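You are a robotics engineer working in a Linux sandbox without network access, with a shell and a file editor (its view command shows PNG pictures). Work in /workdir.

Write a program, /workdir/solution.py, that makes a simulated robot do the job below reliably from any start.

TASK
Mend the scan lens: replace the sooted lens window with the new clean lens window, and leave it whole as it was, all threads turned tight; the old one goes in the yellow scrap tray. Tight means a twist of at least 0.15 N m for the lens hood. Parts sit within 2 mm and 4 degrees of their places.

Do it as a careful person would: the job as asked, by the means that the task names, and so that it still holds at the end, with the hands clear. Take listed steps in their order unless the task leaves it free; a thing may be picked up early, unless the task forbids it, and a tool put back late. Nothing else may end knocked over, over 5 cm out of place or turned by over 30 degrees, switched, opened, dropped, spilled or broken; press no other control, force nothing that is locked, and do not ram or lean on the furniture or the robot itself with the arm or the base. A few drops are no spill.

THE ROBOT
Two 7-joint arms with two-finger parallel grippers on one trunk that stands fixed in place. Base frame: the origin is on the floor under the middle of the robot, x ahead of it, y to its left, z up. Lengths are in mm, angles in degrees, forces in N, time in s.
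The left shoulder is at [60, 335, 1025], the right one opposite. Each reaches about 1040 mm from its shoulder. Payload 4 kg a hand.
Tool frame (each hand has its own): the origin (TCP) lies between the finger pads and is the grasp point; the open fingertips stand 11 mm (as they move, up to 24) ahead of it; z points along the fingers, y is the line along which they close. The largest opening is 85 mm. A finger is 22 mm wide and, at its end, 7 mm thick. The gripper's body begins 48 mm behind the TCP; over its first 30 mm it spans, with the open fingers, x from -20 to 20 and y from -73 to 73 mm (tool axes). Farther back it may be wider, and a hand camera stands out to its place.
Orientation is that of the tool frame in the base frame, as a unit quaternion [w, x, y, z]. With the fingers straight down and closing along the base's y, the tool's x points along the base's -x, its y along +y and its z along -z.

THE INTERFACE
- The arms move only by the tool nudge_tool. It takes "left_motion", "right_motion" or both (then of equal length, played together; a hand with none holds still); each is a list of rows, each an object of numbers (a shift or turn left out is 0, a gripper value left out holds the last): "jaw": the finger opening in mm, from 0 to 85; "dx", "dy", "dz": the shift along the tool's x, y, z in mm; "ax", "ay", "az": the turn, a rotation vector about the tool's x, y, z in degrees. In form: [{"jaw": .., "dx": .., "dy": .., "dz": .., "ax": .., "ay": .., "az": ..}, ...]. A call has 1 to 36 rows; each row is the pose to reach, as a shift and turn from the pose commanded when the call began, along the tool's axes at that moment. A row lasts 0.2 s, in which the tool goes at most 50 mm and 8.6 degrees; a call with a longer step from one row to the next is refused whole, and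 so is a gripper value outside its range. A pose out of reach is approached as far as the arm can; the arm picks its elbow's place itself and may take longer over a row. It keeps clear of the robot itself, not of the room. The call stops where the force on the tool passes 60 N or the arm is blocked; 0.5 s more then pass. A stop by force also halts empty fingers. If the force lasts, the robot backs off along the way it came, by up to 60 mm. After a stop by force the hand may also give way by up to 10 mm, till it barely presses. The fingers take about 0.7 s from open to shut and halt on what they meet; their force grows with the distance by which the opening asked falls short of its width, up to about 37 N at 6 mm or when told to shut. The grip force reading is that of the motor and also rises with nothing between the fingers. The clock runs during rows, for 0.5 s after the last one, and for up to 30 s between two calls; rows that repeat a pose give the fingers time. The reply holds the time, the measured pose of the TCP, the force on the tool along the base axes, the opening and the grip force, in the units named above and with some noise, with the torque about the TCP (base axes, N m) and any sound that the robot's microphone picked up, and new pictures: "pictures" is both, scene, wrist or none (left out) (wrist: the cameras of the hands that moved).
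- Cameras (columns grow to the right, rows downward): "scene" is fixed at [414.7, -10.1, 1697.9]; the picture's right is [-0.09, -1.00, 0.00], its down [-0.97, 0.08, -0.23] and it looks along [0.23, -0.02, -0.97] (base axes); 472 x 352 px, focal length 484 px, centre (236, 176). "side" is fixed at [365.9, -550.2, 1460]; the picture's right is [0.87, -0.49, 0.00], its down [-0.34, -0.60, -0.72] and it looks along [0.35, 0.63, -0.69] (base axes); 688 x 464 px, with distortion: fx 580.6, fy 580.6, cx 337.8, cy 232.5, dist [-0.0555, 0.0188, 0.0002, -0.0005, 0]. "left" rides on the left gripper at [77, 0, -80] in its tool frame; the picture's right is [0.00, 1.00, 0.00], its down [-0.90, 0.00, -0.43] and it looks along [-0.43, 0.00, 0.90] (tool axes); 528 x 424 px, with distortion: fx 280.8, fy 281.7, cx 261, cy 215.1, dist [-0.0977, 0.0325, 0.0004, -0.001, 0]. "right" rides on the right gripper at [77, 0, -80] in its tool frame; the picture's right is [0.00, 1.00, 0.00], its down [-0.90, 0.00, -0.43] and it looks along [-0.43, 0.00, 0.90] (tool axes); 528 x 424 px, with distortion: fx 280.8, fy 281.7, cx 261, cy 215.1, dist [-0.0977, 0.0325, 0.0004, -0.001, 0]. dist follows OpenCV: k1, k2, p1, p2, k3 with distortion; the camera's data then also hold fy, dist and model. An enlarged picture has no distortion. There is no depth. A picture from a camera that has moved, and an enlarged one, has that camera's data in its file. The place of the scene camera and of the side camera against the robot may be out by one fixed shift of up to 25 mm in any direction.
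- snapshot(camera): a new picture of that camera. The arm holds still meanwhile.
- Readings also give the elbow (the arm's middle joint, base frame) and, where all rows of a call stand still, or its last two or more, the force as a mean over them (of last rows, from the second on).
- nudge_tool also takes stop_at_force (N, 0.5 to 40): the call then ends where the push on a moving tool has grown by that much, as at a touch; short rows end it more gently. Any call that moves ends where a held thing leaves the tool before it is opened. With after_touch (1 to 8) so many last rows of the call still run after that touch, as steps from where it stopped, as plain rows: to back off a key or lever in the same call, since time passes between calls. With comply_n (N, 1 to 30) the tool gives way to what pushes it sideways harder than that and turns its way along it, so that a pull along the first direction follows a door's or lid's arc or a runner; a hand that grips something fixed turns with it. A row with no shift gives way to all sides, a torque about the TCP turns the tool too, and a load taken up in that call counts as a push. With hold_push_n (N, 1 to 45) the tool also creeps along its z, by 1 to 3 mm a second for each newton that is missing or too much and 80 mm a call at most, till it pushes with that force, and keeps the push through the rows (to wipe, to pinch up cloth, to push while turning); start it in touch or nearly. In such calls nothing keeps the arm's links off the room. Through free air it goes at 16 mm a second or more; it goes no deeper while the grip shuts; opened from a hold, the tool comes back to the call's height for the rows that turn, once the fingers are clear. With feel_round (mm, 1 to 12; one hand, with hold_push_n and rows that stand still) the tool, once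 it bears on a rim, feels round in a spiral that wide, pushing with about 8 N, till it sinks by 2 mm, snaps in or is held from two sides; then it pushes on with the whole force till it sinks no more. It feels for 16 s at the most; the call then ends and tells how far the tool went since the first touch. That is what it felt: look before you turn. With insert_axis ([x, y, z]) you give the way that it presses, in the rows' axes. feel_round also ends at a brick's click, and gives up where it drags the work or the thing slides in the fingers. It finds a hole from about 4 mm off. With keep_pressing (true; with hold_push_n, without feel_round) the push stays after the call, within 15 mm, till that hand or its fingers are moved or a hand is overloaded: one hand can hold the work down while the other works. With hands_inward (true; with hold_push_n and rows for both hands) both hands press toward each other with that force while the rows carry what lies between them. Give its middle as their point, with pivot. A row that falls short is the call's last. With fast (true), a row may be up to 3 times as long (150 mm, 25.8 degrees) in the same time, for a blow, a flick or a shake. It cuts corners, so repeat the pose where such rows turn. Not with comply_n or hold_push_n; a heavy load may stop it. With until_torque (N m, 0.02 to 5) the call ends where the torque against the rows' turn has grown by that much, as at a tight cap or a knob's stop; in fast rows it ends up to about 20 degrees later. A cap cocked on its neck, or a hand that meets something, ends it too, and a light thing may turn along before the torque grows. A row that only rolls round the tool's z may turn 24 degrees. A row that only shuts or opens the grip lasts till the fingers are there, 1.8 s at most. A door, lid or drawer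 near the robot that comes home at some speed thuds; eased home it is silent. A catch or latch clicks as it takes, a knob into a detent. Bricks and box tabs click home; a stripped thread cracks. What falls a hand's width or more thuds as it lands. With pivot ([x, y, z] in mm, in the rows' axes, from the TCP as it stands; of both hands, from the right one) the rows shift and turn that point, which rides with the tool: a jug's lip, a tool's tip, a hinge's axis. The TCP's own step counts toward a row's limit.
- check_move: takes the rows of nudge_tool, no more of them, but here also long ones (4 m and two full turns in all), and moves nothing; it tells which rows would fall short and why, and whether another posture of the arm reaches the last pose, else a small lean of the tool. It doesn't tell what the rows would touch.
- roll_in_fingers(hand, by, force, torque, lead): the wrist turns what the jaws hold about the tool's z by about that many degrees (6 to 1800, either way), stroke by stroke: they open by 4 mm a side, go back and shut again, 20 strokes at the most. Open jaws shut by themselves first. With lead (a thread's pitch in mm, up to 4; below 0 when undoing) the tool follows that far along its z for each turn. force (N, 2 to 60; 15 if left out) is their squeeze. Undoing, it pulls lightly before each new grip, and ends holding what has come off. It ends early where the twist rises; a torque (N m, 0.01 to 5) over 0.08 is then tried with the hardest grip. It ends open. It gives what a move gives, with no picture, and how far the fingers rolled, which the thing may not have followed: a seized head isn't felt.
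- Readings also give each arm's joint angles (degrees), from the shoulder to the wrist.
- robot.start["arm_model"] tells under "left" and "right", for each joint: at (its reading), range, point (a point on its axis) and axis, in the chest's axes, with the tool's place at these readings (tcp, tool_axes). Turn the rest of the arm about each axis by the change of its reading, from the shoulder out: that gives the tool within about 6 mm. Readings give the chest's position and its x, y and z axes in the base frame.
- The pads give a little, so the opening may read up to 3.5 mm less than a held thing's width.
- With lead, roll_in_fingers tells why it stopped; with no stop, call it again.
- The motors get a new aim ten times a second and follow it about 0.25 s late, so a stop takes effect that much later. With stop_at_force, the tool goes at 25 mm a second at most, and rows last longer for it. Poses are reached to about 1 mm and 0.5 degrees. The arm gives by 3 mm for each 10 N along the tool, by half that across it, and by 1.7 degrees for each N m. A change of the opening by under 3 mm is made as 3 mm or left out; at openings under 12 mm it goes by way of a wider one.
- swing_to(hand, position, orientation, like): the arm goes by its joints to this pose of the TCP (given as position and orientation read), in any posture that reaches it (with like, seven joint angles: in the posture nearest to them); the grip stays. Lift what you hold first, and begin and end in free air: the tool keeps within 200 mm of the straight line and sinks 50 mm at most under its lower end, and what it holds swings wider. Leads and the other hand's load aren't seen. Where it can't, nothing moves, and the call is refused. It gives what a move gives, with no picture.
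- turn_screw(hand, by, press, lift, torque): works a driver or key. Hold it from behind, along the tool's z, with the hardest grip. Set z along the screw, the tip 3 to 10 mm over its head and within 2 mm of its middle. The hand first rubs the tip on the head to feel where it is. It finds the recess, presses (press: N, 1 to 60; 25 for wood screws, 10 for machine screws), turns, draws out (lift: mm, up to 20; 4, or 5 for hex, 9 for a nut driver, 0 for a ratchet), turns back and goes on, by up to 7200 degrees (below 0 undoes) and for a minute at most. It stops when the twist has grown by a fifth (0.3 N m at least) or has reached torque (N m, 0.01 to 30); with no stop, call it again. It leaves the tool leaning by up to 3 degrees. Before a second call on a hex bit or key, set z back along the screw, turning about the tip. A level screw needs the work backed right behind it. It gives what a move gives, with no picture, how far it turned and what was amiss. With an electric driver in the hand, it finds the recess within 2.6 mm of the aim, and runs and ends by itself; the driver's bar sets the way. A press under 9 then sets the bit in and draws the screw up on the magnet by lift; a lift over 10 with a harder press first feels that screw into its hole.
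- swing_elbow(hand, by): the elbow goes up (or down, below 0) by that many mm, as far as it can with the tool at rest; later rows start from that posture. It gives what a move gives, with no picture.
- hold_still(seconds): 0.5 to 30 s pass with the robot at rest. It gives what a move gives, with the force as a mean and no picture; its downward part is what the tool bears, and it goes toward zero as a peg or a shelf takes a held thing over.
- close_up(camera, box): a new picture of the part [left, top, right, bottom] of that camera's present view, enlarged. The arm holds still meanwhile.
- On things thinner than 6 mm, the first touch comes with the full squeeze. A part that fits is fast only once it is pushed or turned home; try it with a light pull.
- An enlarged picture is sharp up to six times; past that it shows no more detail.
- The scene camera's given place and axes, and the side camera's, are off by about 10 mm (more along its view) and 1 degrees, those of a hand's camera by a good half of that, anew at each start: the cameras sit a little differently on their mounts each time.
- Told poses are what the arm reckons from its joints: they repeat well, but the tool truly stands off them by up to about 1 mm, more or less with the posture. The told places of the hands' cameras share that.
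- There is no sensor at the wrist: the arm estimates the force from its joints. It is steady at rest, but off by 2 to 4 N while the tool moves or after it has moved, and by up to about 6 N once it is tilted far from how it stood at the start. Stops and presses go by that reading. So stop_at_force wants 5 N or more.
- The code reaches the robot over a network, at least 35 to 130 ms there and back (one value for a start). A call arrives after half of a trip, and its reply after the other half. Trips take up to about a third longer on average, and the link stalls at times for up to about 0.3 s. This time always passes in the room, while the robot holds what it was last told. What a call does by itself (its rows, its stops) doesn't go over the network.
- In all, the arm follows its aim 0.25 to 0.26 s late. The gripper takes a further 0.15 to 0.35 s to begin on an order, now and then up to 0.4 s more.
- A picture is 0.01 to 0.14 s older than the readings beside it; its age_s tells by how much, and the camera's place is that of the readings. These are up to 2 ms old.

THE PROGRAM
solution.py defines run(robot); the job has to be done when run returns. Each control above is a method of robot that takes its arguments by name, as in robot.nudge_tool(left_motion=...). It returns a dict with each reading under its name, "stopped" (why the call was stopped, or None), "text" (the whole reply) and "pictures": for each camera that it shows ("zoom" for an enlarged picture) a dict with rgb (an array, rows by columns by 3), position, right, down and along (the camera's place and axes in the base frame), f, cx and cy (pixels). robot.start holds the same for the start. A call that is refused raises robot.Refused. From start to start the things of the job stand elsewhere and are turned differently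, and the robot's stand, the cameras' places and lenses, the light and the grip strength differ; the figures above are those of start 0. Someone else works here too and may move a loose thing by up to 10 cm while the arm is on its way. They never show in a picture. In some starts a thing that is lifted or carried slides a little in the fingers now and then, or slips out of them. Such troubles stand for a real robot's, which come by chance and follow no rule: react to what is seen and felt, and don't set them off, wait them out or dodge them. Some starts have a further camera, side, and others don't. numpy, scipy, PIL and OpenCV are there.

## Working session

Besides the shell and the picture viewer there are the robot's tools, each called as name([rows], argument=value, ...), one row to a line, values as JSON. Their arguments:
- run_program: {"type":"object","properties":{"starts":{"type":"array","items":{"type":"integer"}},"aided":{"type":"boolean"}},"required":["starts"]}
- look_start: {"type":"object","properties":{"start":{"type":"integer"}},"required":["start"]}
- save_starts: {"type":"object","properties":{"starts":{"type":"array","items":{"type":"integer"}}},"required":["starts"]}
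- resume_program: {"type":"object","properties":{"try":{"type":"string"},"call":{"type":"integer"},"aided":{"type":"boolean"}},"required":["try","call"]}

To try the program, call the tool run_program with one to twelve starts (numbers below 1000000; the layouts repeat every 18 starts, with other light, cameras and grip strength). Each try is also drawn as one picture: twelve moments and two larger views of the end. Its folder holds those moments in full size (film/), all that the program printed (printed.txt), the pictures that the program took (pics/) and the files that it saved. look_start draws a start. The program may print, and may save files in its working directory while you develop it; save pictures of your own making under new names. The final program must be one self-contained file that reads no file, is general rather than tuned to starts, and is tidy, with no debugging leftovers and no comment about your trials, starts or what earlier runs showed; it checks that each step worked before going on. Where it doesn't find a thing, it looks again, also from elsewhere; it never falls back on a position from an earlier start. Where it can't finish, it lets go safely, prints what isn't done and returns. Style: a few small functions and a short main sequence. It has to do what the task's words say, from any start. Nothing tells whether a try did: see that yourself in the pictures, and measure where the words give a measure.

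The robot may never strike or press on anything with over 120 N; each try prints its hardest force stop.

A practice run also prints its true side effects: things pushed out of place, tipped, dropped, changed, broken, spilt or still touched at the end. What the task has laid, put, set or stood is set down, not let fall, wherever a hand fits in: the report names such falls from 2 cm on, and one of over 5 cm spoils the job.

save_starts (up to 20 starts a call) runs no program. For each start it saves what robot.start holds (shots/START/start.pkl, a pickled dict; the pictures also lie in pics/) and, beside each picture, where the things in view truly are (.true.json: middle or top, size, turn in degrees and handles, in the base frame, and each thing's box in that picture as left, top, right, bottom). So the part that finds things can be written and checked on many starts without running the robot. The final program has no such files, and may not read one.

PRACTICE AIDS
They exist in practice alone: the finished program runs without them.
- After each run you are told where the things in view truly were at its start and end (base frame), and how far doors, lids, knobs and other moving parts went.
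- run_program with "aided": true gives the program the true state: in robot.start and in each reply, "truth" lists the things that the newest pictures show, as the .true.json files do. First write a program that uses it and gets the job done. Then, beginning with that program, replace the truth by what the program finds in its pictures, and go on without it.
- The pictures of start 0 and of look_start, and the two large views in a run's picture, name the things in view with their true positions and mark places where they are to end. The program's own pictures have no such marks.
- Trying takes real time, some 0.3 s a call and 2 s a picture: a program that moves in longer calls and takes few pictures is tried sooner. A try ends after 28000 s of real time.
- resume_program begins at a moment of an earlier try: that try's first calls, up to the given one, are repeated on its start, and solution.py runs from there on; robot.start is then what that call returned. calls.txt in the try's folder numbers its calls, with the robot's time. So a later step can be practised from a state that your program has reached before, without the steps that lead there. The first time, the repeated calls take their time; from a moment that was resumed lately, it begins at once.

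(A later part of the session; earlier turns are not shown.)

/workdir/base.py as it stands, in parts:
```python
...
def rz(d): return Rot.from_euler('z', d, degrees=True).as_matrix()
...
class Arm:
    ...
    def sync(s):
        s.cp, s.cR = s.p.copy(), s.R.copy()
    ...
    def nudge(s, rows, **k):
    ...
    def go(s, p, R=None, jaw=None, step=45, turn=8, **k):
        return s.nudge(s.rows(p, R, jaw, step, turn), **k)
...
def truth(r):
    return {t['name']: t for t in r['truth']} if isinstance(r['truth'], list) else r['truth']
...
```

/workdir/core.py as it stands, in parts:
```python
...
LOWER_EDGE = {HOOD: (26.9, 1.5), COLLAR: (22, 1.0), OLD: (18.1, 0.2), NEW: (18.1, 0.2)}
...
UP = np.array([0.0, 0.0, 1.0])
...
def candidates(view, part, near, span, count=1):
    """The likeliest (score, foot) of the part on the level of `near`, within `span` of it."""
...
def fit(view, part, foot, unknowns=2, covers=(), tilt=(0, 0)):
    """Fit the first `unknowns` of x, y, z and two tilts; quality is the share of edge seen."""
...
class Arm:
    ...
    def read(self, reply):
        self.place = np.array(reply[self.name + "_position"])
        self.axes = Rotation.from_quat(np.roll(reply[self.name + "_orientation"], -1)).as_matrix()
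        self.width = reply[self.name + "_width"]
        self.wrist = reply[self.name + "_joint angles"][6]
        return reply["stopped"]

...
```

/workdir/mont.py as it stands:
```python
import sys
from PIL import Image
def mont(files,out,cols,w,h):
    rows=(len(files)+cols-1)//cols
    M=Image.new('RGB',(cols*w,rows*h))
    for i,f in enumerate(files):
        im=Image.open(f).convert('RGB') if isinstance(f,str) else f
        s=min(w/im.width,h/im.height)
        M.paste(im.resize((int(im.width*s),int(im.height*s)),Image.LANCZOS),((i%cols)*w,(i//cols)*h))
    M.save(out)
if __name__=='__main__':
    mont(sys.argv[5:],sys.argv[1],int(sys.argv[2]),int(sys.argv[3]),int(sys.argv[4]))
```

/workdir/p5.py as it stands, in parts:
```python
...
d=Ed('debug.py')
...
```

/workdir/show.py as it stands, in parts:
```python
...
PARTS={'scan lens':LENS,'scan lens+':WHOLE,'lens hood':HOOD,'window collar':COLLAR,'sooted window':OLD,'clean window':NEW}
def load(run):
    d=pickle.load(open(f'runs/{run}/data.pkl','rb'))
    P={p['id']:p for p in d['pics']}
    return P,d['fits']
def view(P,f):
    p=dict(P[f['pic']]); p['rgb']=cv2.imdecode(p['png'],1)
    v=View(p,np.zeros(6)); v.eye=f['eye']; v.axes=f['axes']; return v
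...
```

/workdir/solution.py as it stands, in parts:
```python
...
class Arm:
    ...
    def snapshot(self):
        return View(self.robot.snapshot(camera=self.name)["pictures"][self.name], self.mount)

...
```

```bash
cd /workdir && cat > sb.py <<'EOF'
import sys,re
# show context round setbacks
b,a=int(sys.argv[1]),int(sys.argv[2])
def sh(l):
    l=re.sub(r' j [-\d.]+ ',' j7 ',l); l=re.sub(r' +',' ',l).replace("{'stop_at_force': ","{").replace('[ ','[').replace(' ]',']').replace('. nudge','.')
    return l[:230].rstrip()
for r in sys.argv[3:]:
    r,_,lim=r.partition(':')
    L=open(f'runs/{r}/log.txt').read().split('\n'); print('==',r); last=-1
    idx=[i for i,l in enumerate(L) if 'SETBACK' in l]
    if lim: idx=[idx[int(k)] for k in lim.split(',')]
    for i in idx:
        if i-b>last: print('  ...')
        for j in range(max(i-b,last+1),min(i+a+1,len(L))):
            if 'looks_like' not in L[j] or 'True' in L[j]: print(sh(L[j]))
            last=j
EOF
python3 sb.py 8 8 013_start0 013_start7 013_start8:0
```

```text
== 013_start0
  ...
[91 259s] . l [553.6, 95.7, 801.1] z [-0. 0.1] w 43.7 F [0.3, -1.6, -0.4] j7 111.4
[91 259s] TRUE window collar [553.0, 96.0, 782.0] tilt 1 yaw -75.0
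[91 259s] TRUE sooted lens window [553.0, 96.0, 775.0] tilt 8 yaw -75.0
[93 260s] fit pic93 window collar [-0.49 1.24 -25.24] 5 -> ([-0.13 1.39 -25.42] [0.77 -0.68 0.] 0.87) err [-553.13 -94.61 -800.42]
[93 260s] carry left [553.57 95.55 0.] -> ([-0.68 1.21 -25.42] 1.03)
[94 263s] . l {7} [554.3, 94.9, 780.7] z [-0. 0.1] w 43.7 F [0.4, -1.5, 1.7] j7 110.7 stopped in row 14 (left hand): FORCE
[94 263s] TRUE window collar [554.0, 95.0, 762.0] tilt 1 yaw -75.0
[94 263s] TRUE sooted lens window [554.0, 94.0, 747.0] tilt 0 yaw -75.0
[94 263s] SETBACK in set_down : the window collar did not get down to its place
[94 263s] free_hands
[94 263s] park left (left)
[94 263s] free_place window collar (left) -> [759.57 295.55 0.]
[94 263s] set_down left [759.57 295.55 0.]
[95 265s] . l [554.3, 94.9, 800.8] z [-0. 0.1] w 43.7 F [0.0, -0.3, -0.2] j7 111.3
[95 265s] TRUE window collar [553.0, 95.0, 782.0] tilt 1 yaw -75.0
[96 268s] . l [759.9, 295.0, 800.8] z [0.1 0.] w 43.7 F [-0.8, -1.6, -0.1] j7 123.9
[96 268s] TRUE window collar [759.0, 295.0, 782.0] tilt 1 yaw -53.0
  ...
[120 295s] . r [560.2, -160.5, 1060.5] z [-0.1 0.1] w 85.3 F [0.4, -0.2, -0.8] j7 121.5
[121 297s] . l [560.6, 159.0, 1059.3] z [-0. 0.1] w 58.5 F [0.2, -1.8, 0.4] j7 134.1
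[122 297s] tray_in pic122 [651.57 193.55 739.59] -> [651.57 193.55 739.59]
[122 297s] take_for sooted window [651.57 193.55 0.]
[122 297s] grasp left sooted window
[123 299s] . r [500.8, -289.1, 1060.2] z [0.1 -0.1] w 85.3 F [-0.4, 0.4, -0.8] j7 120.6
[124 302s] . l [660.1, 22.4, 867.2] z [-0.2 0.3] w 55.6 F [0.2, -1.6, 1.3] j7 120.5
[126 304s] fit pic126 sooted window [649.08 19.81 799.63] 5 -> ([643.36 16.35 807.97] [-6.82 7.27 0.] 0.49) err [89.36 -77.65 67.97]
[126 304s] SETBACK in grasp : the sooted window is not where it was
[126 304s] free_hands
[127 305s] . l [658.8, 22.6, 867.6] z [-0.1 0.3] w 69.7 F [0.7, -1.5, 1.3] j7 120.4
[128 308s] . l [501.0, 289.5, 1059.0] z [0. 0.] w 69.7 F [-0.5, -0.8, 1.4] j7 138.3
[128 308s] find_lens_again
[129 310s] . l [560.4, 160.5, 1059.9] z [0.2 0.] w 69.7 F [-0.5, -0.6, 0.4] j7 133.6
[130 312s] . r [560.3, -160.1, 1060.1] z [-0.3 0.] w 85.3 F [-0.3, 0.1, -0.5] j7 122.1
[133 314s] fit pic133 scan lens [658.84 22.37 739.59] -> ([659.1 22.5 739.59] [0. 0. 0.] 0.90) err [0.1 -0.5 -0.41]
[133 314s] find_part sooted window
== 013_start7
  ...
[68 193s] TRUE lens hood [642.0, 41.0, 813.0] tilt 0 yaw -32.0
[68 193s] park left (left)
[68 193s] free_place lens hood (left) -> [574.21 -70.31 0.]
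[68 193s] set_down left [574.21 -70.31 0.]
[69 194s] . l [641.3, 40.2, 849.8] z [0.6 -0.1] w 54.0 F [2.0, 0.3, -1.4] j7 113.2
[69 194s] TRUE lens hood [641.0, 40.0, 835.0] tilt 0 yaw -32.0
[70 196s] . l [574.3, -69.5, 801.6] z [-0.1 0.3] w 40.0 F [-0.3, 1.6, -0.7] j7 112.0 stopped in row 6 (left hand): the held thing left the tool
[70 196s] TRUE lens hood [580.0, -57.0, 753.0] tilt 1 yaw -36.0
[70 196s] SETBACK in carry : the left arm did not get to its place
[70 196s] free_hands
[71 197s] . l [574.7, -69.6, 858.8] z [-0.1 0.1] w 40.0 F [1.7, -0.1, -0.2] j7 113.8
[72 201s] . l [500.8, 288.5, 1061.1] z [-0. 0.2] w 40.0 F [0.8, 1.5, 1.7] j7 132.3
[72 201s] find_lens_again
[73 202s] . r [559.1, -159.6, 1059.0] z [0.1 -0.4] w 85.3 F [0.1, 0.1, 0.2] j7 127.9
[74 204s] . l [560.4, 159.5, 1061.7] z [0.1 0.4] w 40.0 F [0.7, 1.0, -0.9] j7 129.1
[77 205s] fit pic77 scan lens [641.46 40.44 740.05] -> ([641.24 40.68 740.05] [0. 0. 0.] 0.93) err [0.24 -1.32 0.05]
[77 205s] find_part lens hood
  ...
[124 273s] . r {10} [584.7, -252.3, 775.2] z [0.1 -0.] w 56.0 F [0.2, 0.0, 1.3] j7 102.5
[125 274s] . r [584.9, -252.3, 776.6] z [0.1 -0.] w 35.6 F [0.3, 0.3, 1.7] j7 102.6
[125 274s] take_for -> right
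[125 274s] insert right
[126 276s] . r [585.1, -252.7, 806.2] z [0.1 -0.] w 35.6 F [0.7, -0.4, -0.1] j7 103.9
[126 276s] TRUE clean lens window [584.0, -252.0, 783.0] tilt 0 yaw 98.0
[127 277s] . r [598.2, -184.3, 815.8] z [0.4 -0.2] w 22.0 F [-0.1, -0.7, 0.7] j7 103.9 stopped in row 4 (right hand): the held thing left the tool
[127 277s] TRUE clean lens window [595.0, -229.0, 753.0] tilt 0 yaw 102.0
[127 277s] SETBACK in carry : the right arm did not get to its place
[127 277s] free_hands
[128 279s] . r [598.2, -184.4, 857.9] z [0.4 -0.2] w 22.0 F [0.4, 0.2, 0.0] j7 105.7
[129 281s] . r [498.8, -290.1, 1060.0] z [0.1 0.1] w 22.0 F [-0.1, -0.2, 0.3] j7 132.0
[129 281s] find_lens_again
[130 283s] . l [560.3, 160.9, 1060.2] z [-0. 0.2] w 49.6 F [-0.4, 1.1, -1.2] j7 129.5
[131 285s] . r [559.8, -160.4, 1060.2] z [0. 0.] w 22.0 F [-0.3, -1.1, 0.3] j7 128.7
[134 286s] fit pic134 scan lens [641.24 40.68 740.05] -> ([641.3 40.78 740.05] [0. 0. 0.] 0.91) err [0.3 -1.22 0.05]
[134 286s] find_part clean window
  ...
[145 299s] take_for -> right
[145 299s] insert right
[146 300s] . r [596.0, -230.1, 804.6] z [0.1 -0.1] w 35.6 F [0.5, -0.8, 1.3] j7 104.8
[146 300s] TRUE clean lens window [595.0, -229.0, 782.0] tilt 0 yaw 103.0
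[147 304s] . r [640.7, 40.5, 852.1] z [0.2 -0.3] w 35.6 F [-0.4, 0.5, 0.5] j7 119.0
[147 304s] TRUE clean lens window [640.0, 41.0, 829.0] tilt 0 yaw 124.0
[149 305s] fit pic149 clean window [4.61 -1.18 -40.73] 5 -> ([0.87 -1.3 -36.54] [0.18 3.52 0.] 0.70) err [-639.13 -42.3 -858.54]
[149 305s] carry right [641.3 40.78 0.] -> ([0.44 -1.5 -36.54] 3.53)
[149 305s] SETBACK in insert : the clean window sits askew in the fingers
[149 305s] free_hands
[149 305s] park right (right)
[149 305s] free_place clean window (right) -> [556.21 131.69 0.]
[149 305s] set_down right [556.21 131.69 0.]
[150 307s] . r [555.8, 131.4, 805.1] z [-0.1 0.] w 35.6 F [-0.3, 0.2, -0.2] j7 115.2
[150 307s] TRUE clean lens window [555.0, 132.0, 783.0] tilt 0 yaw 135.0
[152 308s] fit pic152 clean window [-0.62 -1.1 -30.95] 5 -> ([-0.95 -1.06 -30.64] [0.19 0.4 0.] 0.99) err [-554.95 -133.06 -805.64]
[152 308s] carry right [556.21 131.69 0.] -> ([-1.06 -0.94 -30.64] 0.45)
  ...
[165 327s] fit pic165 clean window [557.2 132.89 735.78] 5 -> ([557.26 132.91 735.69] [0.11 -0.16 0.] 0.92) err [1.26 -0.09 -4.31]
[165 327s] find_part -> True
[165 327s] put_on clean window
[165 327s] take_for clean window [641.1 40.94 0.]
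[165 327s] grasp left clean window
[166 329s] . r [499.6, -290.8, 1058.9] z [0. 0.1] w 49.6 F [0.7, -0.7, 0.8] j7 132.6
[167 331s] . l [557.2, 132.7, 820.6] z [0.1 -0.1] w 56.8 F [-0.3, -0.4, 0.8] j7 67.1
[169 332s] fit pic169 clean window [557.1 138.32 728.75] 5 -> ([556.21 132.85 736.5] [-6.28 1.27 0.] 0.62) err [0.21 -0.15 -3.5]
[169 332s] SETBACK in grasp : the clean window is not where it was
[169 332s] free_hands
[170 334s] . l [557.4, 133.1, 820.5] z [-0.1 -0.1] w 70.8 F [-0.2, -0.1, 0.5] j7 67.1
[171 335s] . l [557.4, 133.4, 859.7] z [0.1 -0.1] w 70.8 F [0.4, -0.3, -0.2] j7 68.4
[172 337s] . l [499.7, 290.0, 1060.0] z [0.2 -0.1] w 70.8 F [0.7, -0.4, -3.2] j7 133.9
[172 337s] find_lens_again
[173 338s] . r [560.5, -158.9, 1058.9] z [-0.2 -0.1] w 49.6 F [0.1, 0.1, 0.3] j7 129.3
[174 340s] . l [560.1, 159.7, 1058.7] z [-0.4 0.2] w 70.8 F [1.2, 1.6, -0.5] j7 130.0
[177 341s] fit pic177 scan lens [641.1 40.94 740.05] -> ([641.37 40.92 740.05] [0. 0. 0.] 0.92) err [0.37 -1.08 0.05]
  ...
[191 358s] fit pic191 clean window [-4.8 0.48 -24.97] 5 -> ([-3.85 0.21 -25.73] [-1.11 -1.45 0.] 0.92) err [-639.85 -38.79 -851.73]
[191 358s] carry left [641.37 40.92 0.] -> ([-3.62 -1.33 -25.73] 1.82)
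[193 359s] fit pic193 scan lens [640.62 42.42 740.05] -> ([641.51 41.97 740.05] [0. 0. 0.] 0.96) err [0.51 -0.03 0.05]
[194 360s] . l [644.3, 43.1, 852.9] z [0. 0.] w 35.6 F [0.2, 0.3, -1.1] j7 115.1
[194 360s] TRUE clean lens window [640.0, 41.0, 834.0] tilt 2 yaw 85.0
[195 364s] . l {7} [645.1, 43.3, 823.9] z [0.1 0.] w 35.6 F [-0.3, 2.6, 4.7] j7 114.4
[195 364s] TRUE clean lens window [641.0, 41.0, 805.0] tilt 2 yaw 85.0
[196 375s] . l {'hold_push_n': 7, 'feel_round': 3} [645.0, 44.1, 824.5] z [1. -0.8] w 35.6 F [1.0, -1.7, -1.4] j7 113.3 the left tool went since the first touch: [-0.4, 0.9, 0.5] stopped in row 2 (left hand): it sank and bears aga
[196 375s] SETBACK in insert : the clean window did not go onto its seat
[196 375s] free_hands
[196 375s] park left (left)
[196 375s] free_place clean window (left) -> [556.21 131.69 0.]
[196 375s] set_down left [556.21 131.69 0.]
[197 377s] . l [645.1, 45.2, 853.7] z [0.9 -0.9] w 35.6 F [0.9, -1.5, -2.1] j7 114.3
[197 377s] TRUE clean lens window [641.0, 43.0, 834.0] tilt 3 yaw 86.0
[198 379s] . l [556.5, 132.1, 806.1] z [0.1 -0.1] w 35.6 F [1.8, 1.4, 0.1] j7 66.9
[198 379s] TRUE clean lens window [555.0, 127.0, 787.0] tilt 2 yaw 135.0
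  ...
[213 398s] fit pic213 clean window [556.93 130.65 735.93] 5 -> ([556.92 130.77 735.99] [0.47 -0.01 0.] 0.93) err [0.92 -0.23 -4.01]
[213 398s] find_part -> True
[213 398s] put_on clean window
[213 398s] take_for clean window [641.2 40.71 0.]
[213 398s] grasp left clean window
[214 401s] . r [500.3, -289.7, 1059.0] z [0. 0.] w 49.6 F [0.7, 0.2, 0.8] j7 133.1
[215 403s] . l [557.1, 130.6, 820.4] z [-0.3 -0.] w 56.4 F [-0.3, 1.9, -0.5] j7 67.7
[217 404s] fit pic217 clean window [556.87 136.73 728.1] 5 -> ([555.89 130.85 736.58] [-6.5 1.21 0.] 0.61) err [-0.11 -0.15 -3.42]
[217 404s] SETBACK in grasp : the clean window is not where it was
[217 404s] free_hands
[218 406s] . l [557.0, 130.8, 820.9] z [-0.1 -0.1] w 70.4 F [-0.4, 2.2, -0.6] j7 67.9
[219 407s] . l [556.4, 131.0, 859.9] z [-0.1 -0.1] w 70.4 F [0.2, -0.3, -1.5] j7 69.0
[220 409s] . l [499.3, 290.5, 1059.9] z [0.1 -0.1] w 70.4 F [1.1, 0.5, -1.2] j7 134.8
[220 409s] find_lens_again
[221 411s] . r [559.9, -160.2, 1059.2] z [0.2 -0.] w 49.6 F [1.1, 0.5, 0.6] j7 129.7
[222 413s] . l [559.4, 160.3, 1061.0] z [0. 0.] w 70.4 F [-0.5, -0.7, -2.0] j7 130.6
[225 414s] fit pic225 scan lens [641.2 40.71 740.05] -> ([641.16 40.81 740.05] [0. 0. 0.] 0.91) err [0.16 -1.19 0.05]
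== 013_start8
  ...
[106 299s] . l [632.9, -59.1, 852.9] z [0.2 0.] w 35.6 F [-2.1, 1.8, -0.1] j7 114.3
[106 299s] TRUE sooted lens window [634.0, -59.0, 830.0] tilt 0 yaw -68.0
[107 302s] . l [680.3, 203.7, 806.5] z [0.1 -0.2] w 35.6 F [0.0, 2.8, -0.5] j7 102.4
[107 302s] TRUE sooted lens window [681.0, 204.0, 784.0] tilt 1 yaw -46.0
[109 303s] fit pic109 sooted window [-0.38 -0.32 -29.73] 5 -> ([-0.47 -0.38 -29.65] [-0.27 0.09 0.] 0.97) err [-681.47 -204.38 -805.65]
[109 303s] carry left [680.43 203.94 4.] -> ([-0.14 -0.59 -29.65] 0.28)
[110 305s] . l {7} [680.5, 204.1, 789.4] z [0. 0.] w 22.4 F [-3.6, 0.7, -1.2] j7 101.9 stopped in row 9 (left hand): the held thing left the tool
[110 305s] TRUE sooted lens window [682.0, 203.0, 751.0] tilt 0 yaw -45.0
[110 305s] SETBACK in set_down : the sooted window did not get down to its place
[110 305s] free_hands
[111 307s] . l [680.1, 204.0, 859.4] z [0. -0.1] w 22.4 F [0.0, 1.4, -1.1] j7 104.5
[112 309s] . l [499.5, 289.7, 1059.5] z [0.2 0.2] w 22.4 F [-1.1, 1.2, -1.3] j7 115.4
[112 309s] find_lens_again
[113 311s] . l [559.2, 159.3, 1059.9] z [-0.1 0.1] w 22.4 F [-3.5, -0.2, -2.6] j7 118.3
[114 313s] . r [560.1, -161.1, 1060.1] z [0.2 0.3] w 58.7 F [-0.4, -0.6, 0.4] j7 114.0
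[117 314s] fit pic117 scan lens [632.43 -60.06 739.71] -> ([632.56 -60.13 739.71] [0. 0. 0.] 0.87) err [-1.44 -1.13 -0.29]
[117 314s] find_part sooted window
```

```bash
cd /workdir && sed -n '/^\[85 /,/^\[92 /p' runs/013_start0/log.txt | cut -c1-200 | head -16; python3 show.py 4 013_start0 93 126 013_start7 149 152 169 191 217 165; grep -h "feel_round" runs/013_start*/log.txt | cut -c1-420; grep -A12 "^\[117 .*find_part" runs/013_start8/log.txt | cut -c1-200
```

```text
[196 375s]     . nudge l {'hold_push_n': 7, 'feel_round': 3} [645.0, 44.1, 824.5] z [ 1.  -0.8] w 35.6 F [1.0, -1.7, -1.4] j 54.3 113.3 the left tool went since the first touch: [-0.4, 0.9, 0.5] stopped in row 2 (left hand): it sank and bears again, or is held from two sides
[157 375s]     . nudge r {'hold_push_n': 7, 'feel_round': 3} [633.5, -59.7, 826.7] z [0.5 0.8] w 36.0 F [1.8, 0.3, 1.4] j 58.3 100.2 the right tool went since the first touch: [-0.5, -1.0, 0.3] stopped in row 2 (right hand): it sank and bears again, or is held from two sides
[117 314s] find_part  sooted window
[118 314s]    looks_like pic118 sooted window [682.56 201.87 742.71] -> True 
[120 316s]    fit pic120 sooted window [683.44 202.69 741.58] 5 -> ([683.74 202.87 741.16] [ 0.41 -0.34  0.  ] 0.84) err [ 1.74 -0.13 -2.84]
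[120 316s]    find_part -> True 
[120 316s] scrap  sooted window
[120 316s] find_tray 
[121 316s]    tray_in pic121 [680.43 203.94 739.71] -> [682.43 203.94 739.71] 
[121 316s] take_for  sooted window [682.43 203.94   0.  ]
[121 316s] grasp  left sooted window
[122 318s]     . nudge r  [500.2, -289.0, 1060.1] z [0.  0.1] w 58.4 F [0.4, -0.1, 0.3] j 80.1 108.2
[123 321s]     . nudge l  [683.3, 203.1, 820.6] z [-0.   0.1] w 56.4 F [-3.4, 2.3, 0.3] j 56.5 103.6
[125 322s]    fit pic125 sooted window [681.39 202.71 743.96] 5 -> ([681.49 202.79 743.83] [ 0.12 -0.21  0.  ] 0.99) err [-0.51 -0.21 -0.17]
[126 324s]     . nudge l  [681.4, 202.4, 785.9] z [0.1 0.1] w 56.4 F [-0.7, -0.8, -0.7] j 58.8 101.9
```

View /tmp/m.png

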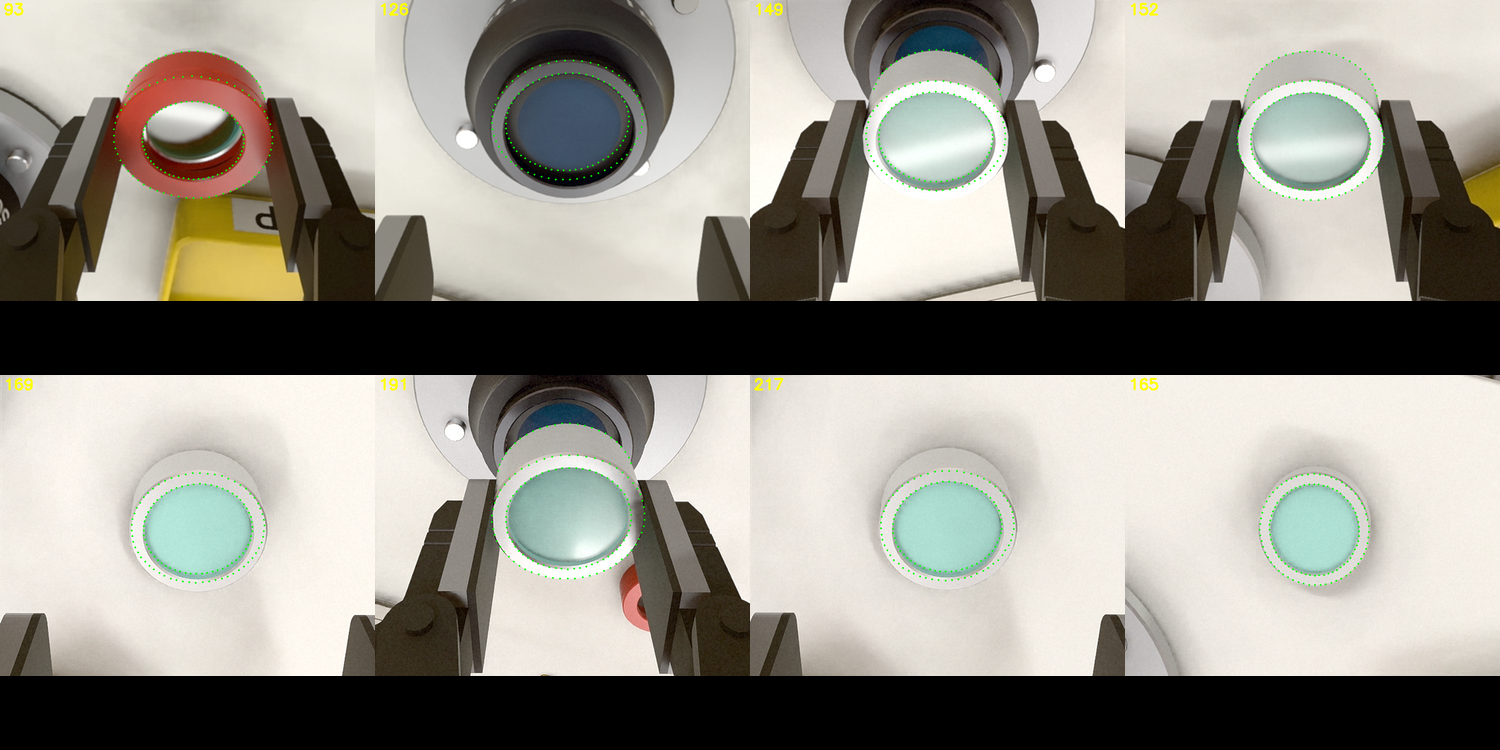

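```bash
cd /workdir && for s in 0 2 4 6 7 8 9 16; do echo == $s; sed -n '/take_off  window collar/,$p' runs/013_start$s/log.txt | grep -v "park\|free_place\|set_down\|grasp\|take_off" | sed -n '3,9p' | sed 's/  */ /g' | grep -v "stop_at" | cut -c1-150 | tail -n 6 | grep -v "w 6[34]"; done
```

```text
== 0
[86 252s] fit pic86 window collar [659.26 24.44 801.32] 5 -> ([659.25 24.38 801.36] [-0.28 -0.1 0. ] 0.78) err [0.25 0.38 0.36]
[89 256s] . nudge l [659.4, 23.8, 827.1] z [ 0.2 -0.2] w 43.7 F [0.5, -3.1, 2.3] j 44.2 120.3
[90 257s] . nudge l [660.0, 24.8, 849.0] z [ 0.2 -0.1] w 43.7 F [-0.8, -2.1, -0.4] j 42.4 120.8
[90 257s] TRUE window collar [659.0, 25.0, 830.0] tilt 0 yaw -77.0
[90 257s] TRUE sooted lens window [659.0, 25.0, 823.0] tilt 8 yaw -77.0
== 2
[81 206s] fit pic81 window collar [625.63 22.42 801.12] 5 -> ([625.67 22.44 801.06] [ 0.03 -0.06 0. ] 0.77) err [-0.33 1.44 0.06]
[84 210s] . nudge l [625.7, 22.0, 827.6] z [0. 0.] w 43.5 F [-0.1, 0.1, 1.4] j 54.0 113.1
[85 211s] . nudge l [625.9, 22.3, 848.4] z [0. 0.] w 43.5 F [0.2, 0.6, 0.4] j 52.7 113.7
[85 211s] TRUE window collar [625.0, 22.0, 829.0] tilt 0 yaw -50.0
[86 214s] . nudge l [549.1, 114.9, 802.1] z [0. 0.2] w 43.5 F [0.2, 1.2, -0.3] j 85.5 52.2
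== 4
[83 224s] fit pic83 window collar [655.15 84.55 800.61] 5 -> ([655.27 84.59 800.46] [-0.01 -0.21 0. ] 0.92) err [ 0.27 -0.41 -0.54]
[86 228s] . nudge l [655.5, 85.0, 826.0] z [-0.1 0.1] w 43.5 F [-0.8, -0.8, -0.1] j 53.9 115.7
[87 229s] . nudge l [655.0, 84.7, 848.7] z [-0.1 -0. ] w 43.5 F [0.3, -0.7, -1.5] j 52.7 116.2
[87 229s] TRUE window collar [655.0, 84.0, 831.0] tilt 0 yaw -38.0
[88 231s] . nudge l [605.9, -28.3, 800.9] z [ 0.3 -0.2] w 43.5 F [-1.8, -2.3, -0.5] j 53.0 115.4
== 6
[81 208s] fit pic81 window collar [616.93 46.74 800.81] 5 -> ([616.93 46.75 800.8 ] [0.06 0. 0. ] 0.82) err [-0.07 1.75 -0.2 ]
[84 212s] . nudge l [616.8, 46.5, 826.4] z [-0. 0.1] w 43.5 F [1.4, -0.7, 0.2] j 60.2 113.6
[85 213s] . nudge l [617.4, 46.7, 847.6] z [-0.2 0.2] w 43.5 F [-0.7, 0.0, -1.1] j 58.7 114.2
[85 213s] TRUE window collar [617.0, 46.0, 829.0] tilt 0 yaw -58.0
[86 215s] . nudge l [554.0, 157.7, 800.3] z [-0.1 0.1] w 43.5 F [-0.1, -0.4, -0.6] j 88.2 82.0
== 7
[84 213s] fit pic84 window collar [642.35 41.95 801.48] 5 -> ([642.32 41.91 801.54] [-0.2 0.04 0. ] 0.91) err [0.32 0.91 0.54]
[87 218s] . nudge l [642.4, 41.8, 827.1] z [0.1 0.2] w 43.5 F [1.7, -1.4, -0.6] j 52.0 113.2
[88 219s] . nudge l [642.3, 41.9, 848.5] z [-0. 0.2] w 43.5 F [0.4, -2.5, -2.2] j 50.5 113.9
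[88 219s] TRUE window collar [642.0, 42.0, 830.0] tilt 1 yaw -90.0
[89 221s] . nudge l [729.4, 142.9, 801.0] z [-0.4 0. ] w 43.5 F [0.1, 0.5, -2.6] j 33.8 90.8
== 8
[84 264s] fit pic84 window collar [633.65 -58.61 801.34] 5 -> ([633.74 -58.67 801.23] [-0.13 -0.1 0. ] 0.91) err [0.74 0.33 0.23]
[87 268s] . nudge r [634.2, -58.5, 826.5] z [-0.2 -0.1] w 43.6 F [0.7, 0.0, 2.3] j 56.1 96.3
[88 269s] . nudge r [634.0, -58.7, 848.8] z [-0.2 0. ] w 43.6 F [0.3, -1.3, -1.1] j 54.8 97.0
[88 269s] TRUE window collar [633.0, -59.0, 830.0] tilt 0 yaw -70.0
[89 272s] . nudge r [552.2, -152.7, 801.4] z [-0.1 0.1] w 43.6 F [0.3, 0.7, 1.1] j 87.3 32.2
== 9
[76 205s] fit pic76 window collar [647.94 33.39 800.31] 5 -> ([647.91 33.33 800.38] [-0.27 0.02 0. ] 0.91) err [-1.09 0.33 -0.62]
[79 208s] . nudge l [647.7, 33.5, 826.0] z [-0.2 0.1] w 43.3 F [-0.2, -1.3, -0.3] j 48.8 116.1
[80 209s] . nudge l [648.5, 33.5, 848.3] z [-0.1 0.1] w 43.3 F [-0.7, -1.4, -2.7] j 47.0 116.8
[80 209s] TRUE window collar [649.0, 34.0, 831.0] tilt 0 yaw -128.0
[81 213s] . nudge l [611.5, 341.3, 800.6] z [ 0. -0.1] w 43.3 F [1.0, -2.2, -3.0] j 81.5 109.7
== 16
[76 195s] fit pic76 window collar [738.71 113.83 801.75] 5 -> ([738.74 113.81 801.73] [-0.13 -0.12 0. ] 0.92) err [0.74 0.81 0.73]
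[79 201s] . nudge l [738.5, 113.4, 827.9] z [-0.1 0.1] w 43.7 F [1.9, 4.3, 3.5] j 21.5 127.0
[80 202s] . nudge l [739.0, 113.4, 849.8] z [-0.2 -0.1] w 43.7 F [1.4, 1.4, 1.8] j 17.9 127.6
[80 202s] TRUE window collar [738.0, 113.0, 830.0] tilt 1 yaw -57.0
[81 204s] . nudge l [639.5, 30.1, 801.5] z [-0.2 -0. ] w 43.7 F [2.7, 1.4, 0.7] j 52.8 121.6
```

```bash
cd /workdir && cat > t6.py <<'EOF'
from show import *
import glob, time
from multiprocessing import Pool
NAMES = {'lens hood':'lens hood','window collar':'window collar','sooted window':'sooted lens window','clean window':'clean lens window'}
def multi(view, part, model, foot, span, depth):
    sight = foot + part.height * UP - view.eye
    levels = np.linspace(-depth, depth, 2 * int(depth * part.radius / abs(sight[2])) + 3)
    starts=[candidates(view, part, foot + sight * z / sight[2], span)[0][1] for z in levels]
    return max((fit(view, model, s, 5) for s in starts), key=lambda f:f.quality)
def job(r):
    cv2.setNumThreads(1)
    P,F=load(r); last={f['pic']:f for f in F}; out=[]
    for f in last.values():
        st=f['stack'][-1]
        if f['part'] not in NAMES: continue
        part=PARTS[f['part']]; v=view(P,f); p=P[f['pic']]
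        t=[t for t in p['truth'] if t['name']==NAMES[f['part']]]
        if st=='carry': foot=-part.grip*UP; span=10; true=foot
        else:
            if not t: continue
            true=np.r_[t[0]['centre'][:2],t[0]['foot_top_z'][0]]; span=18
            if np.linalg.norm(true-f['res'][0])>25: continue
            foot=true+np.random.RandomState(f['pic']).uniform(-5,5,3)
        full=part._replace(circles=part.circles+(LOWER_EDGE[part],))
        t0=time.time()
        a=multi(v,part,part,foot,span,10); b=multi(v,part,full,foot,span,10)
        out.append((r,f['pic'],st,part.name,true[2]>780,[(x[0]-true,np.linalg.norm(x[1]),x[2]) for x in (f['res'],a,b)],time.time()-t0))
    return out
if __name__=='__main__':
    with Pool(8) as pool: R=sum(pool.map(job,[r.split('/')[1] for r in sorted(glob.glob('runs/013*/data.pkl'))]),[])
    pickle.dump(R,open('/tmp/R.pk','wb'))
    import collections
    G=collections.defaultdict(list)
    for x in R: G[('near' if x[2] not in('carry','find_part') else x[2]),x[3][-6:],x[4]].append(x)
    for k,g in sorted(G.items()):
        print(k,len(g))
        for j in range(3):
            E=np.array([x[5][j][0] for x in g]); T=np.array([x[5][j][1] for x in g]); Q=np.array([x[5][j][2] for x in g])
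            print('    ',j,'mean',E.mean(0),'sd',E.std(0),'max',abs(E).max(0),'tilt %.1f %.1f q %.2f %.2f'%(T.mean(),T.max(),Q.mean(),Q.min()))
    print(np.mean([x[6] for x in R]))
EOF
OMP_NUM_THREADS=1 python3 t6.py
```

```text
('carry', 'collar', np.False_) 19
     0 mean [-0.03  0.27  0.28] sd [0.64 0.73 0.62] max [1.36 1.39 1.2 ] tilt 0.7 2.7 q 0.86 0.75
     1 mean [-0.14  0.27  0.4 ] sd [0.68 0.74 0.69] max [1.37 1.36 1.65] tilt 0.7 2.7 q 0.85 0.73
     2 mean [-0.03  0.26  0.27] sd [0.64 0.73 0.62] max [1.36 1.38 1.2 ] tilt 0.7 2.7 q 0.87 0.76
('carry', 's hood', np.False_) 18
     0 mean [ 0.19  0.29 -1.71] sd [0.99 0.81 2.08] max [3.08 1.52 6.45] tilt 0.6 1.5 q 0.72 0.64
     1 mean [-0.12  0.25 -1.37] sd [1.38 0.84 2.44] max [3.08 1.59 6.65] tilt 0.9 2.3 q 0.71 0.61
     2 mean [ 0.2   0.28 -1.72] sd [0.98 0.81 2.07] max [3.08 1.52 6.46] tilt 0.6 1.5 q 0.72 0.64
('carry', 'window', np.False_) 25
     0 mean [-0.6  -0.08  0.87] sd [1.2  0.68 1.87] max [3.85 1.3  6.04] tilt 0.8 4.2 q 0.94 0.70
     1 mean [-0.42 -0.08  0.87] sd [1.12 0.68 1.17] max [3.32 1.32 4.36] tilt 0.6 4.0 q 0.95 0.83
     2 mean [-0.69 -0.08  1.1 ] sd [1.17 0.68 1.26] max [3.86 1.3  4.82] tilt 0.7 4.2 q 0.95 0.83
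('find_part', 'collar', np.False_) 2
     0 mean [ 4.37 -0.93 -1.43] sd [0.56 0.47 0.84] max [4.93 1.4  2.27] tilt 0.7 1.2 q 0.71 0.61
     1 mean [ 4.31 -0.96 -1.36] sd [0.59 0.44 0.88] max [4.91 1.4  2.25] tilt 0.7 1.2 q 0.71 0.62
     2 mean [ 5.16 -0.69 -2.35] sd [0.66 0.6  0.85] max [5.82 1.28 3.2 ] tilt 0.6 0.9 q 0.78 0.71
('find_part', 's hood', np.False_) 1
     0 mean [-1.21 -1.25  0.1 ] sd [0. 0. 0.] max [1.21 1.25 0.1 ] tilt 0.1 0.1 q 0.93 0.93
     1 mean [-1.2  -1.25  0.09] sd [0. 0. 0.] max [1.2  1.25 0.09] tilt 0.1 0.1 q 0.93 0.93
     2 mean [-1.06 -1.53 -0.3 ] sd [0. 0. 0.] max [1.06 1.53 0.3 ] tilt 0.2 0.2 q 0.92 0.92
('find_part', 's hood', np.True_) 10
     0 mean [-0.7  -0.94  0.  ] sd [1.07 0.49 0.62] max [1.66 2.21 1.57] tilt 0.8 5.0 q 0.78 0.60
     1 mean [-0.59 -1.12  0.14] sd [1.01 0.52 0.36] max [1.41 2.21 0.8 ] tilt 0.3 1.2 q 0.82 0.73
     2 mean [-1.62 -0.1   1.62] sd [1.24 0.54 0.26] max [2.58 1.16 1.92] tilt 0.6 1.5 q 0.84 0.79
('find_part', 'window', np.False_) 21
     0 mean [ 1.91 -1.1  -3.37] sd [1.26 2.18 1.7 ] max [4.31 5.96 4.94] tilt 0.7 3.5 q 0.83 0.57
     1 mean [ 1.97 -1.21 -3.5 ] sd [1.16 1.85 1.04] max [4.32 5.56 4.85] tilt 0.8 3.6 q 0.84 0.58
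     2 mean [ 2.09 -1.21 -3.62] sd [1.3  1.36 1.53] max [4.27 4.04 7.87] tilt 1.3 8.8 q 0.87 0.73
('near', 'collar', np.False_) 9
     0 mean [ 0.14  0.62 -0.82] sd [0.62 1.   0.52] max [1.59 2.39 1.51] tilt 0.2 0.4 q 0.95 0.86
     1 mean [ 0.14  0.62 -0.82] sd [0.62 1.   0.52] max [1.58 2.38 1.51] tilt 0.2 0.4 q 0.96 0.87
     2 mean [ 0.13  0.61 -0.81] sd [0.61 1.   0.53] max [1.55 2.36 1.55] tilt 0.2 0.4 q 0.95 0.87
('near', 'collar', np.True_) 18
     0 mean [ 0.08  0.48 -0.01] sd [0.55 0.78 0.52] max [1.09 1.82 0.88] tilt 0.2 0.3 q 0.88 0.77
     1 mean [ 0.08  0.48 -0.01] sd [0.55 0.78 0.52] max [1.11 1.82 0.89] tilt 0.2 0.3 q 0.89 0.78
     2 mean [-0.14  0.43  0.28] sd [0.53 0.77 0.58] max [1.25 1.72 1.07] tilt 0.2 0.5 q 0.89 0.77
('near', 's hood', np.False_) 9
     0 mean [-0.53  0.27  0.37] sd [0.5  0.85 0.51] max [1.29 1.74 1.28] tilt 0.4 0.5 q 0.79 0.72
     1 mean [-0.52  0.26  0.37] sd [0.49 0.85 0.51] max [1.29 1.74 1.28] tilt 0.4 0.5 q 0.79 0.73
     2 mean [-0.37  0.34  0.19] sd [0.5  0.88 0.48] max [1.14 1.96 0.92] tilt 0.5 0.7 q 0.80 0.74
('near', 's hood', np.True_) 40
     0 mean [-0.66  0.2   0.31] sd [0.61 0.75 0.67] max [1.83 1.98 2.29] tilt 0.4 2.0 q 0.71 0.63
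     1 mean [-0.65  0.16  0.29] sd [0.63 0.73 0.69] max [1.95 1.96 2.34] tilt 0.4 2.1 q 0.72 0.64
     2 mean [-1.06  0.01  0.73] sd [0.85 0.71 0.91] max [3.42 1.81 3.43] tilt 0.8 3.6 q 0.76 0.70
('near', 'window', np.False_) 27
     0 mean [ 0.4   0.24 -0.58] sd [0.6  1.   0.93] max [1.82 2.84 3.5 ] tilt 0.7 6.6 q 0.91 0.61
     1 mean [ 0.42  0.32 -0.35] sd [0.59 1.01 0.46] max [1.81 2.84 1.11] tilt 0.3 0.6 q 0.94 0.84
     2 mean [0.19 0.2  0.01] sd [0.58 0.93 0.49] max [1.63 2.59 1.13] tilt 0.4 0.6 q 0.95 0.87
('near', 'window', np.True_) 17
     0 mean [0.38 0.31 0.08] sd [0.64 0.79 0.62] max [1.38 2.2  1.71] tilt 0.3 1.3 q 0.94 0.75
     1 mean [0.38 0.31 0.08] sd [0.64 0.78 0.62] max [1.37 2.2  1.7 ] tilt 0.3 1.3 q 0.94 0.76
     2 mean [ 0.63  0.32 -0.25] sd [0.65 0.81 0.58] max [1.86 2.24 1.54] tilt 0.2 0.9 q 0.84 0.73
2.3231788012716503
```

```bash
cd /workdir && cat > e9.py <<'EOF'
np.set_printoptions(suppress=True, precision=1)
def tr(robot, cam):
    r = robot.snapshot(camera=cam)
    T=truth(r); w=T.get('sooted lens window')
    return (w['centre'][2], w['tilt']) if w else None, T['scan lens']['centre']
def run(robot):
    A = Arm(robot,'left'); p0,R0=A.p.copy(),A.R.copy()
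    for off in (1.0,1.8):
      for mode in ('twist','plain','slow'):
        s=''
        for ang in (60,150,240,330):
            o=off*np.array([np.cos(np.radians(ang)),np.sin(np.radians(ang)),0])
            A.go(p0+o+[0,0,1])
            if mode=='twist': A.go(p0+o+[0,0,14],R0@rz(-90),step=10)
            elif mode=='slow': A.go(p0+o+[0,0,14],step=1.2)
            else: A.go(p0+o+[0,0,14],step=8)
            s+=str(tr(robot,'left')[0])
            A.go(p0+[0,0,11],R0)
            A.go(p0,step=2,stop_at_force=7)
            if A.p[2]>p0[2]+1.5:
                s+='jam%.1f'%(A.p[2]-p0[2])
                A.nudge([{},{}],hold_push_n=7,feel_round=3); A.sync(); s+='>%.1f'%(A.p[2]-p0[2])
                A.go(p0,R0,step=2,stop_at_force=7)
        print(off,mode,s,tr(robot,'left')[1])
EOF
cat base.py e9.py > solution.py; sed -n '88,91p' runs/013_start0/calls.txt
```

```text
88 254.4 s nudge_tool
89 255.7 s nudge_tool
90 256.9 s nudge_tool
91 258.8 s nudge_tool
```

resume_program(try="runs/013_start0", call=89, aided=true)

```text
start 0: the program ran to its end; ended at 440 s after 134 calls; force stops 0; side effects: lens collar is still touched; picture: runs/014_start0/film.png
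truly, at the start (base frame, mm): scan lens middle [659.0, 24.0, 770.0], turned -92.0 degrees; clean lens window middle [619.0, -230.0, 753.0], turned -103.0 degrees; window collar middle [659.0, 24.0, 808.0], turned -92.0 degrees; lens hood middle [659.0, 24.0, 806.0], turned -92.0 degrees; sooted lens window middle [659.0, 24.0, 803.0], turned -92.0 degrees; lens scrap top [653.0, 195.0, 744.0], turned -75.0 degrees; yellow scrap tray middle [653.0, 195.0, 753.0], turned -75.0 degrees; lens parts board middle [606.0, -238.0, 743.0], turned -90.0 degrees
truly, at the end (base frame, mm): scan lens middle [659.0, 23.0, 770.0], turned -78.0 degrees; clean lens window middle [619.0, -230.0, 753.0], turned -103.0 degrees; window collar middle [659.0, 24.0, 808.0], turned -77.0 degrees; lens hood middle [565.0, -66.0, 753.0], turned -90.0 degrees; sooted lens window middle [659.0, 24.0, 803.0], turned 164.0 degrees; lens scrap top [653.0, 195.0, 744.0], turned -75.0 degrees; yellow scrap tray middle [653.0, 195.0, 753.0], turned -75.0 degrees; grey spacer middle [838.0, 184.0, 748.0], turned -90.0 degrees; metal card middle [868.0, 140.0, 740.0], turned -90.0 degrees; metal card middle [869.0, 141.0, 743.0], turned -90.0 degrees; metal card middle [869.0, 141.0, 742.0], turned -90.0 degrees; metal card middle [869.0, 141.0, 741.0], turned -91.0 degrees; scan lens leaflet middle [890.0, -140.0, 873.0], turned -90.0 degrees; lens parts board middle [606.0, -238.0, 743.0], turned -90.0 degrees; grey spacer middle [897.0, 184.0, 748.0], turned -90.0 degrees; filter plug middle [770.0, -341.0, 628.0], turned 0.0 degrees
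1.0 twist (814.0, 10)(815.0, 7)(803.0, 0)jam9.0>0.1(803.0, 0) [659.0, 23.0, 770.0]
1.0 plain (815.0, 7)(814.0, 9)(803.0, 0)(803.0, 0) [659.0, 23.0, 770.0]
1.0 slow (803.0, 0)(803.0, 0)(803.0, 0)(803.0, 0) [659.0, 23.0, 770.0]
1.8 twist (803.0, 0)(803.0, 0)(815.0, 8)(814.0, 11) [659.0, 23.0, 770.0]
1.8 plain (813.0, 11)jam6.2>-0.2(815.0, 8)jam4.1>-0.1(815.0, 8)(803.0, 0) [659.0, 23.0, 770.0]
1.8 slow (814.0, 9)jam4.5>-0.2(815.0, 7)(803.0, 0)(809.0, 3) [659.0, 23.0, 770.0]
```

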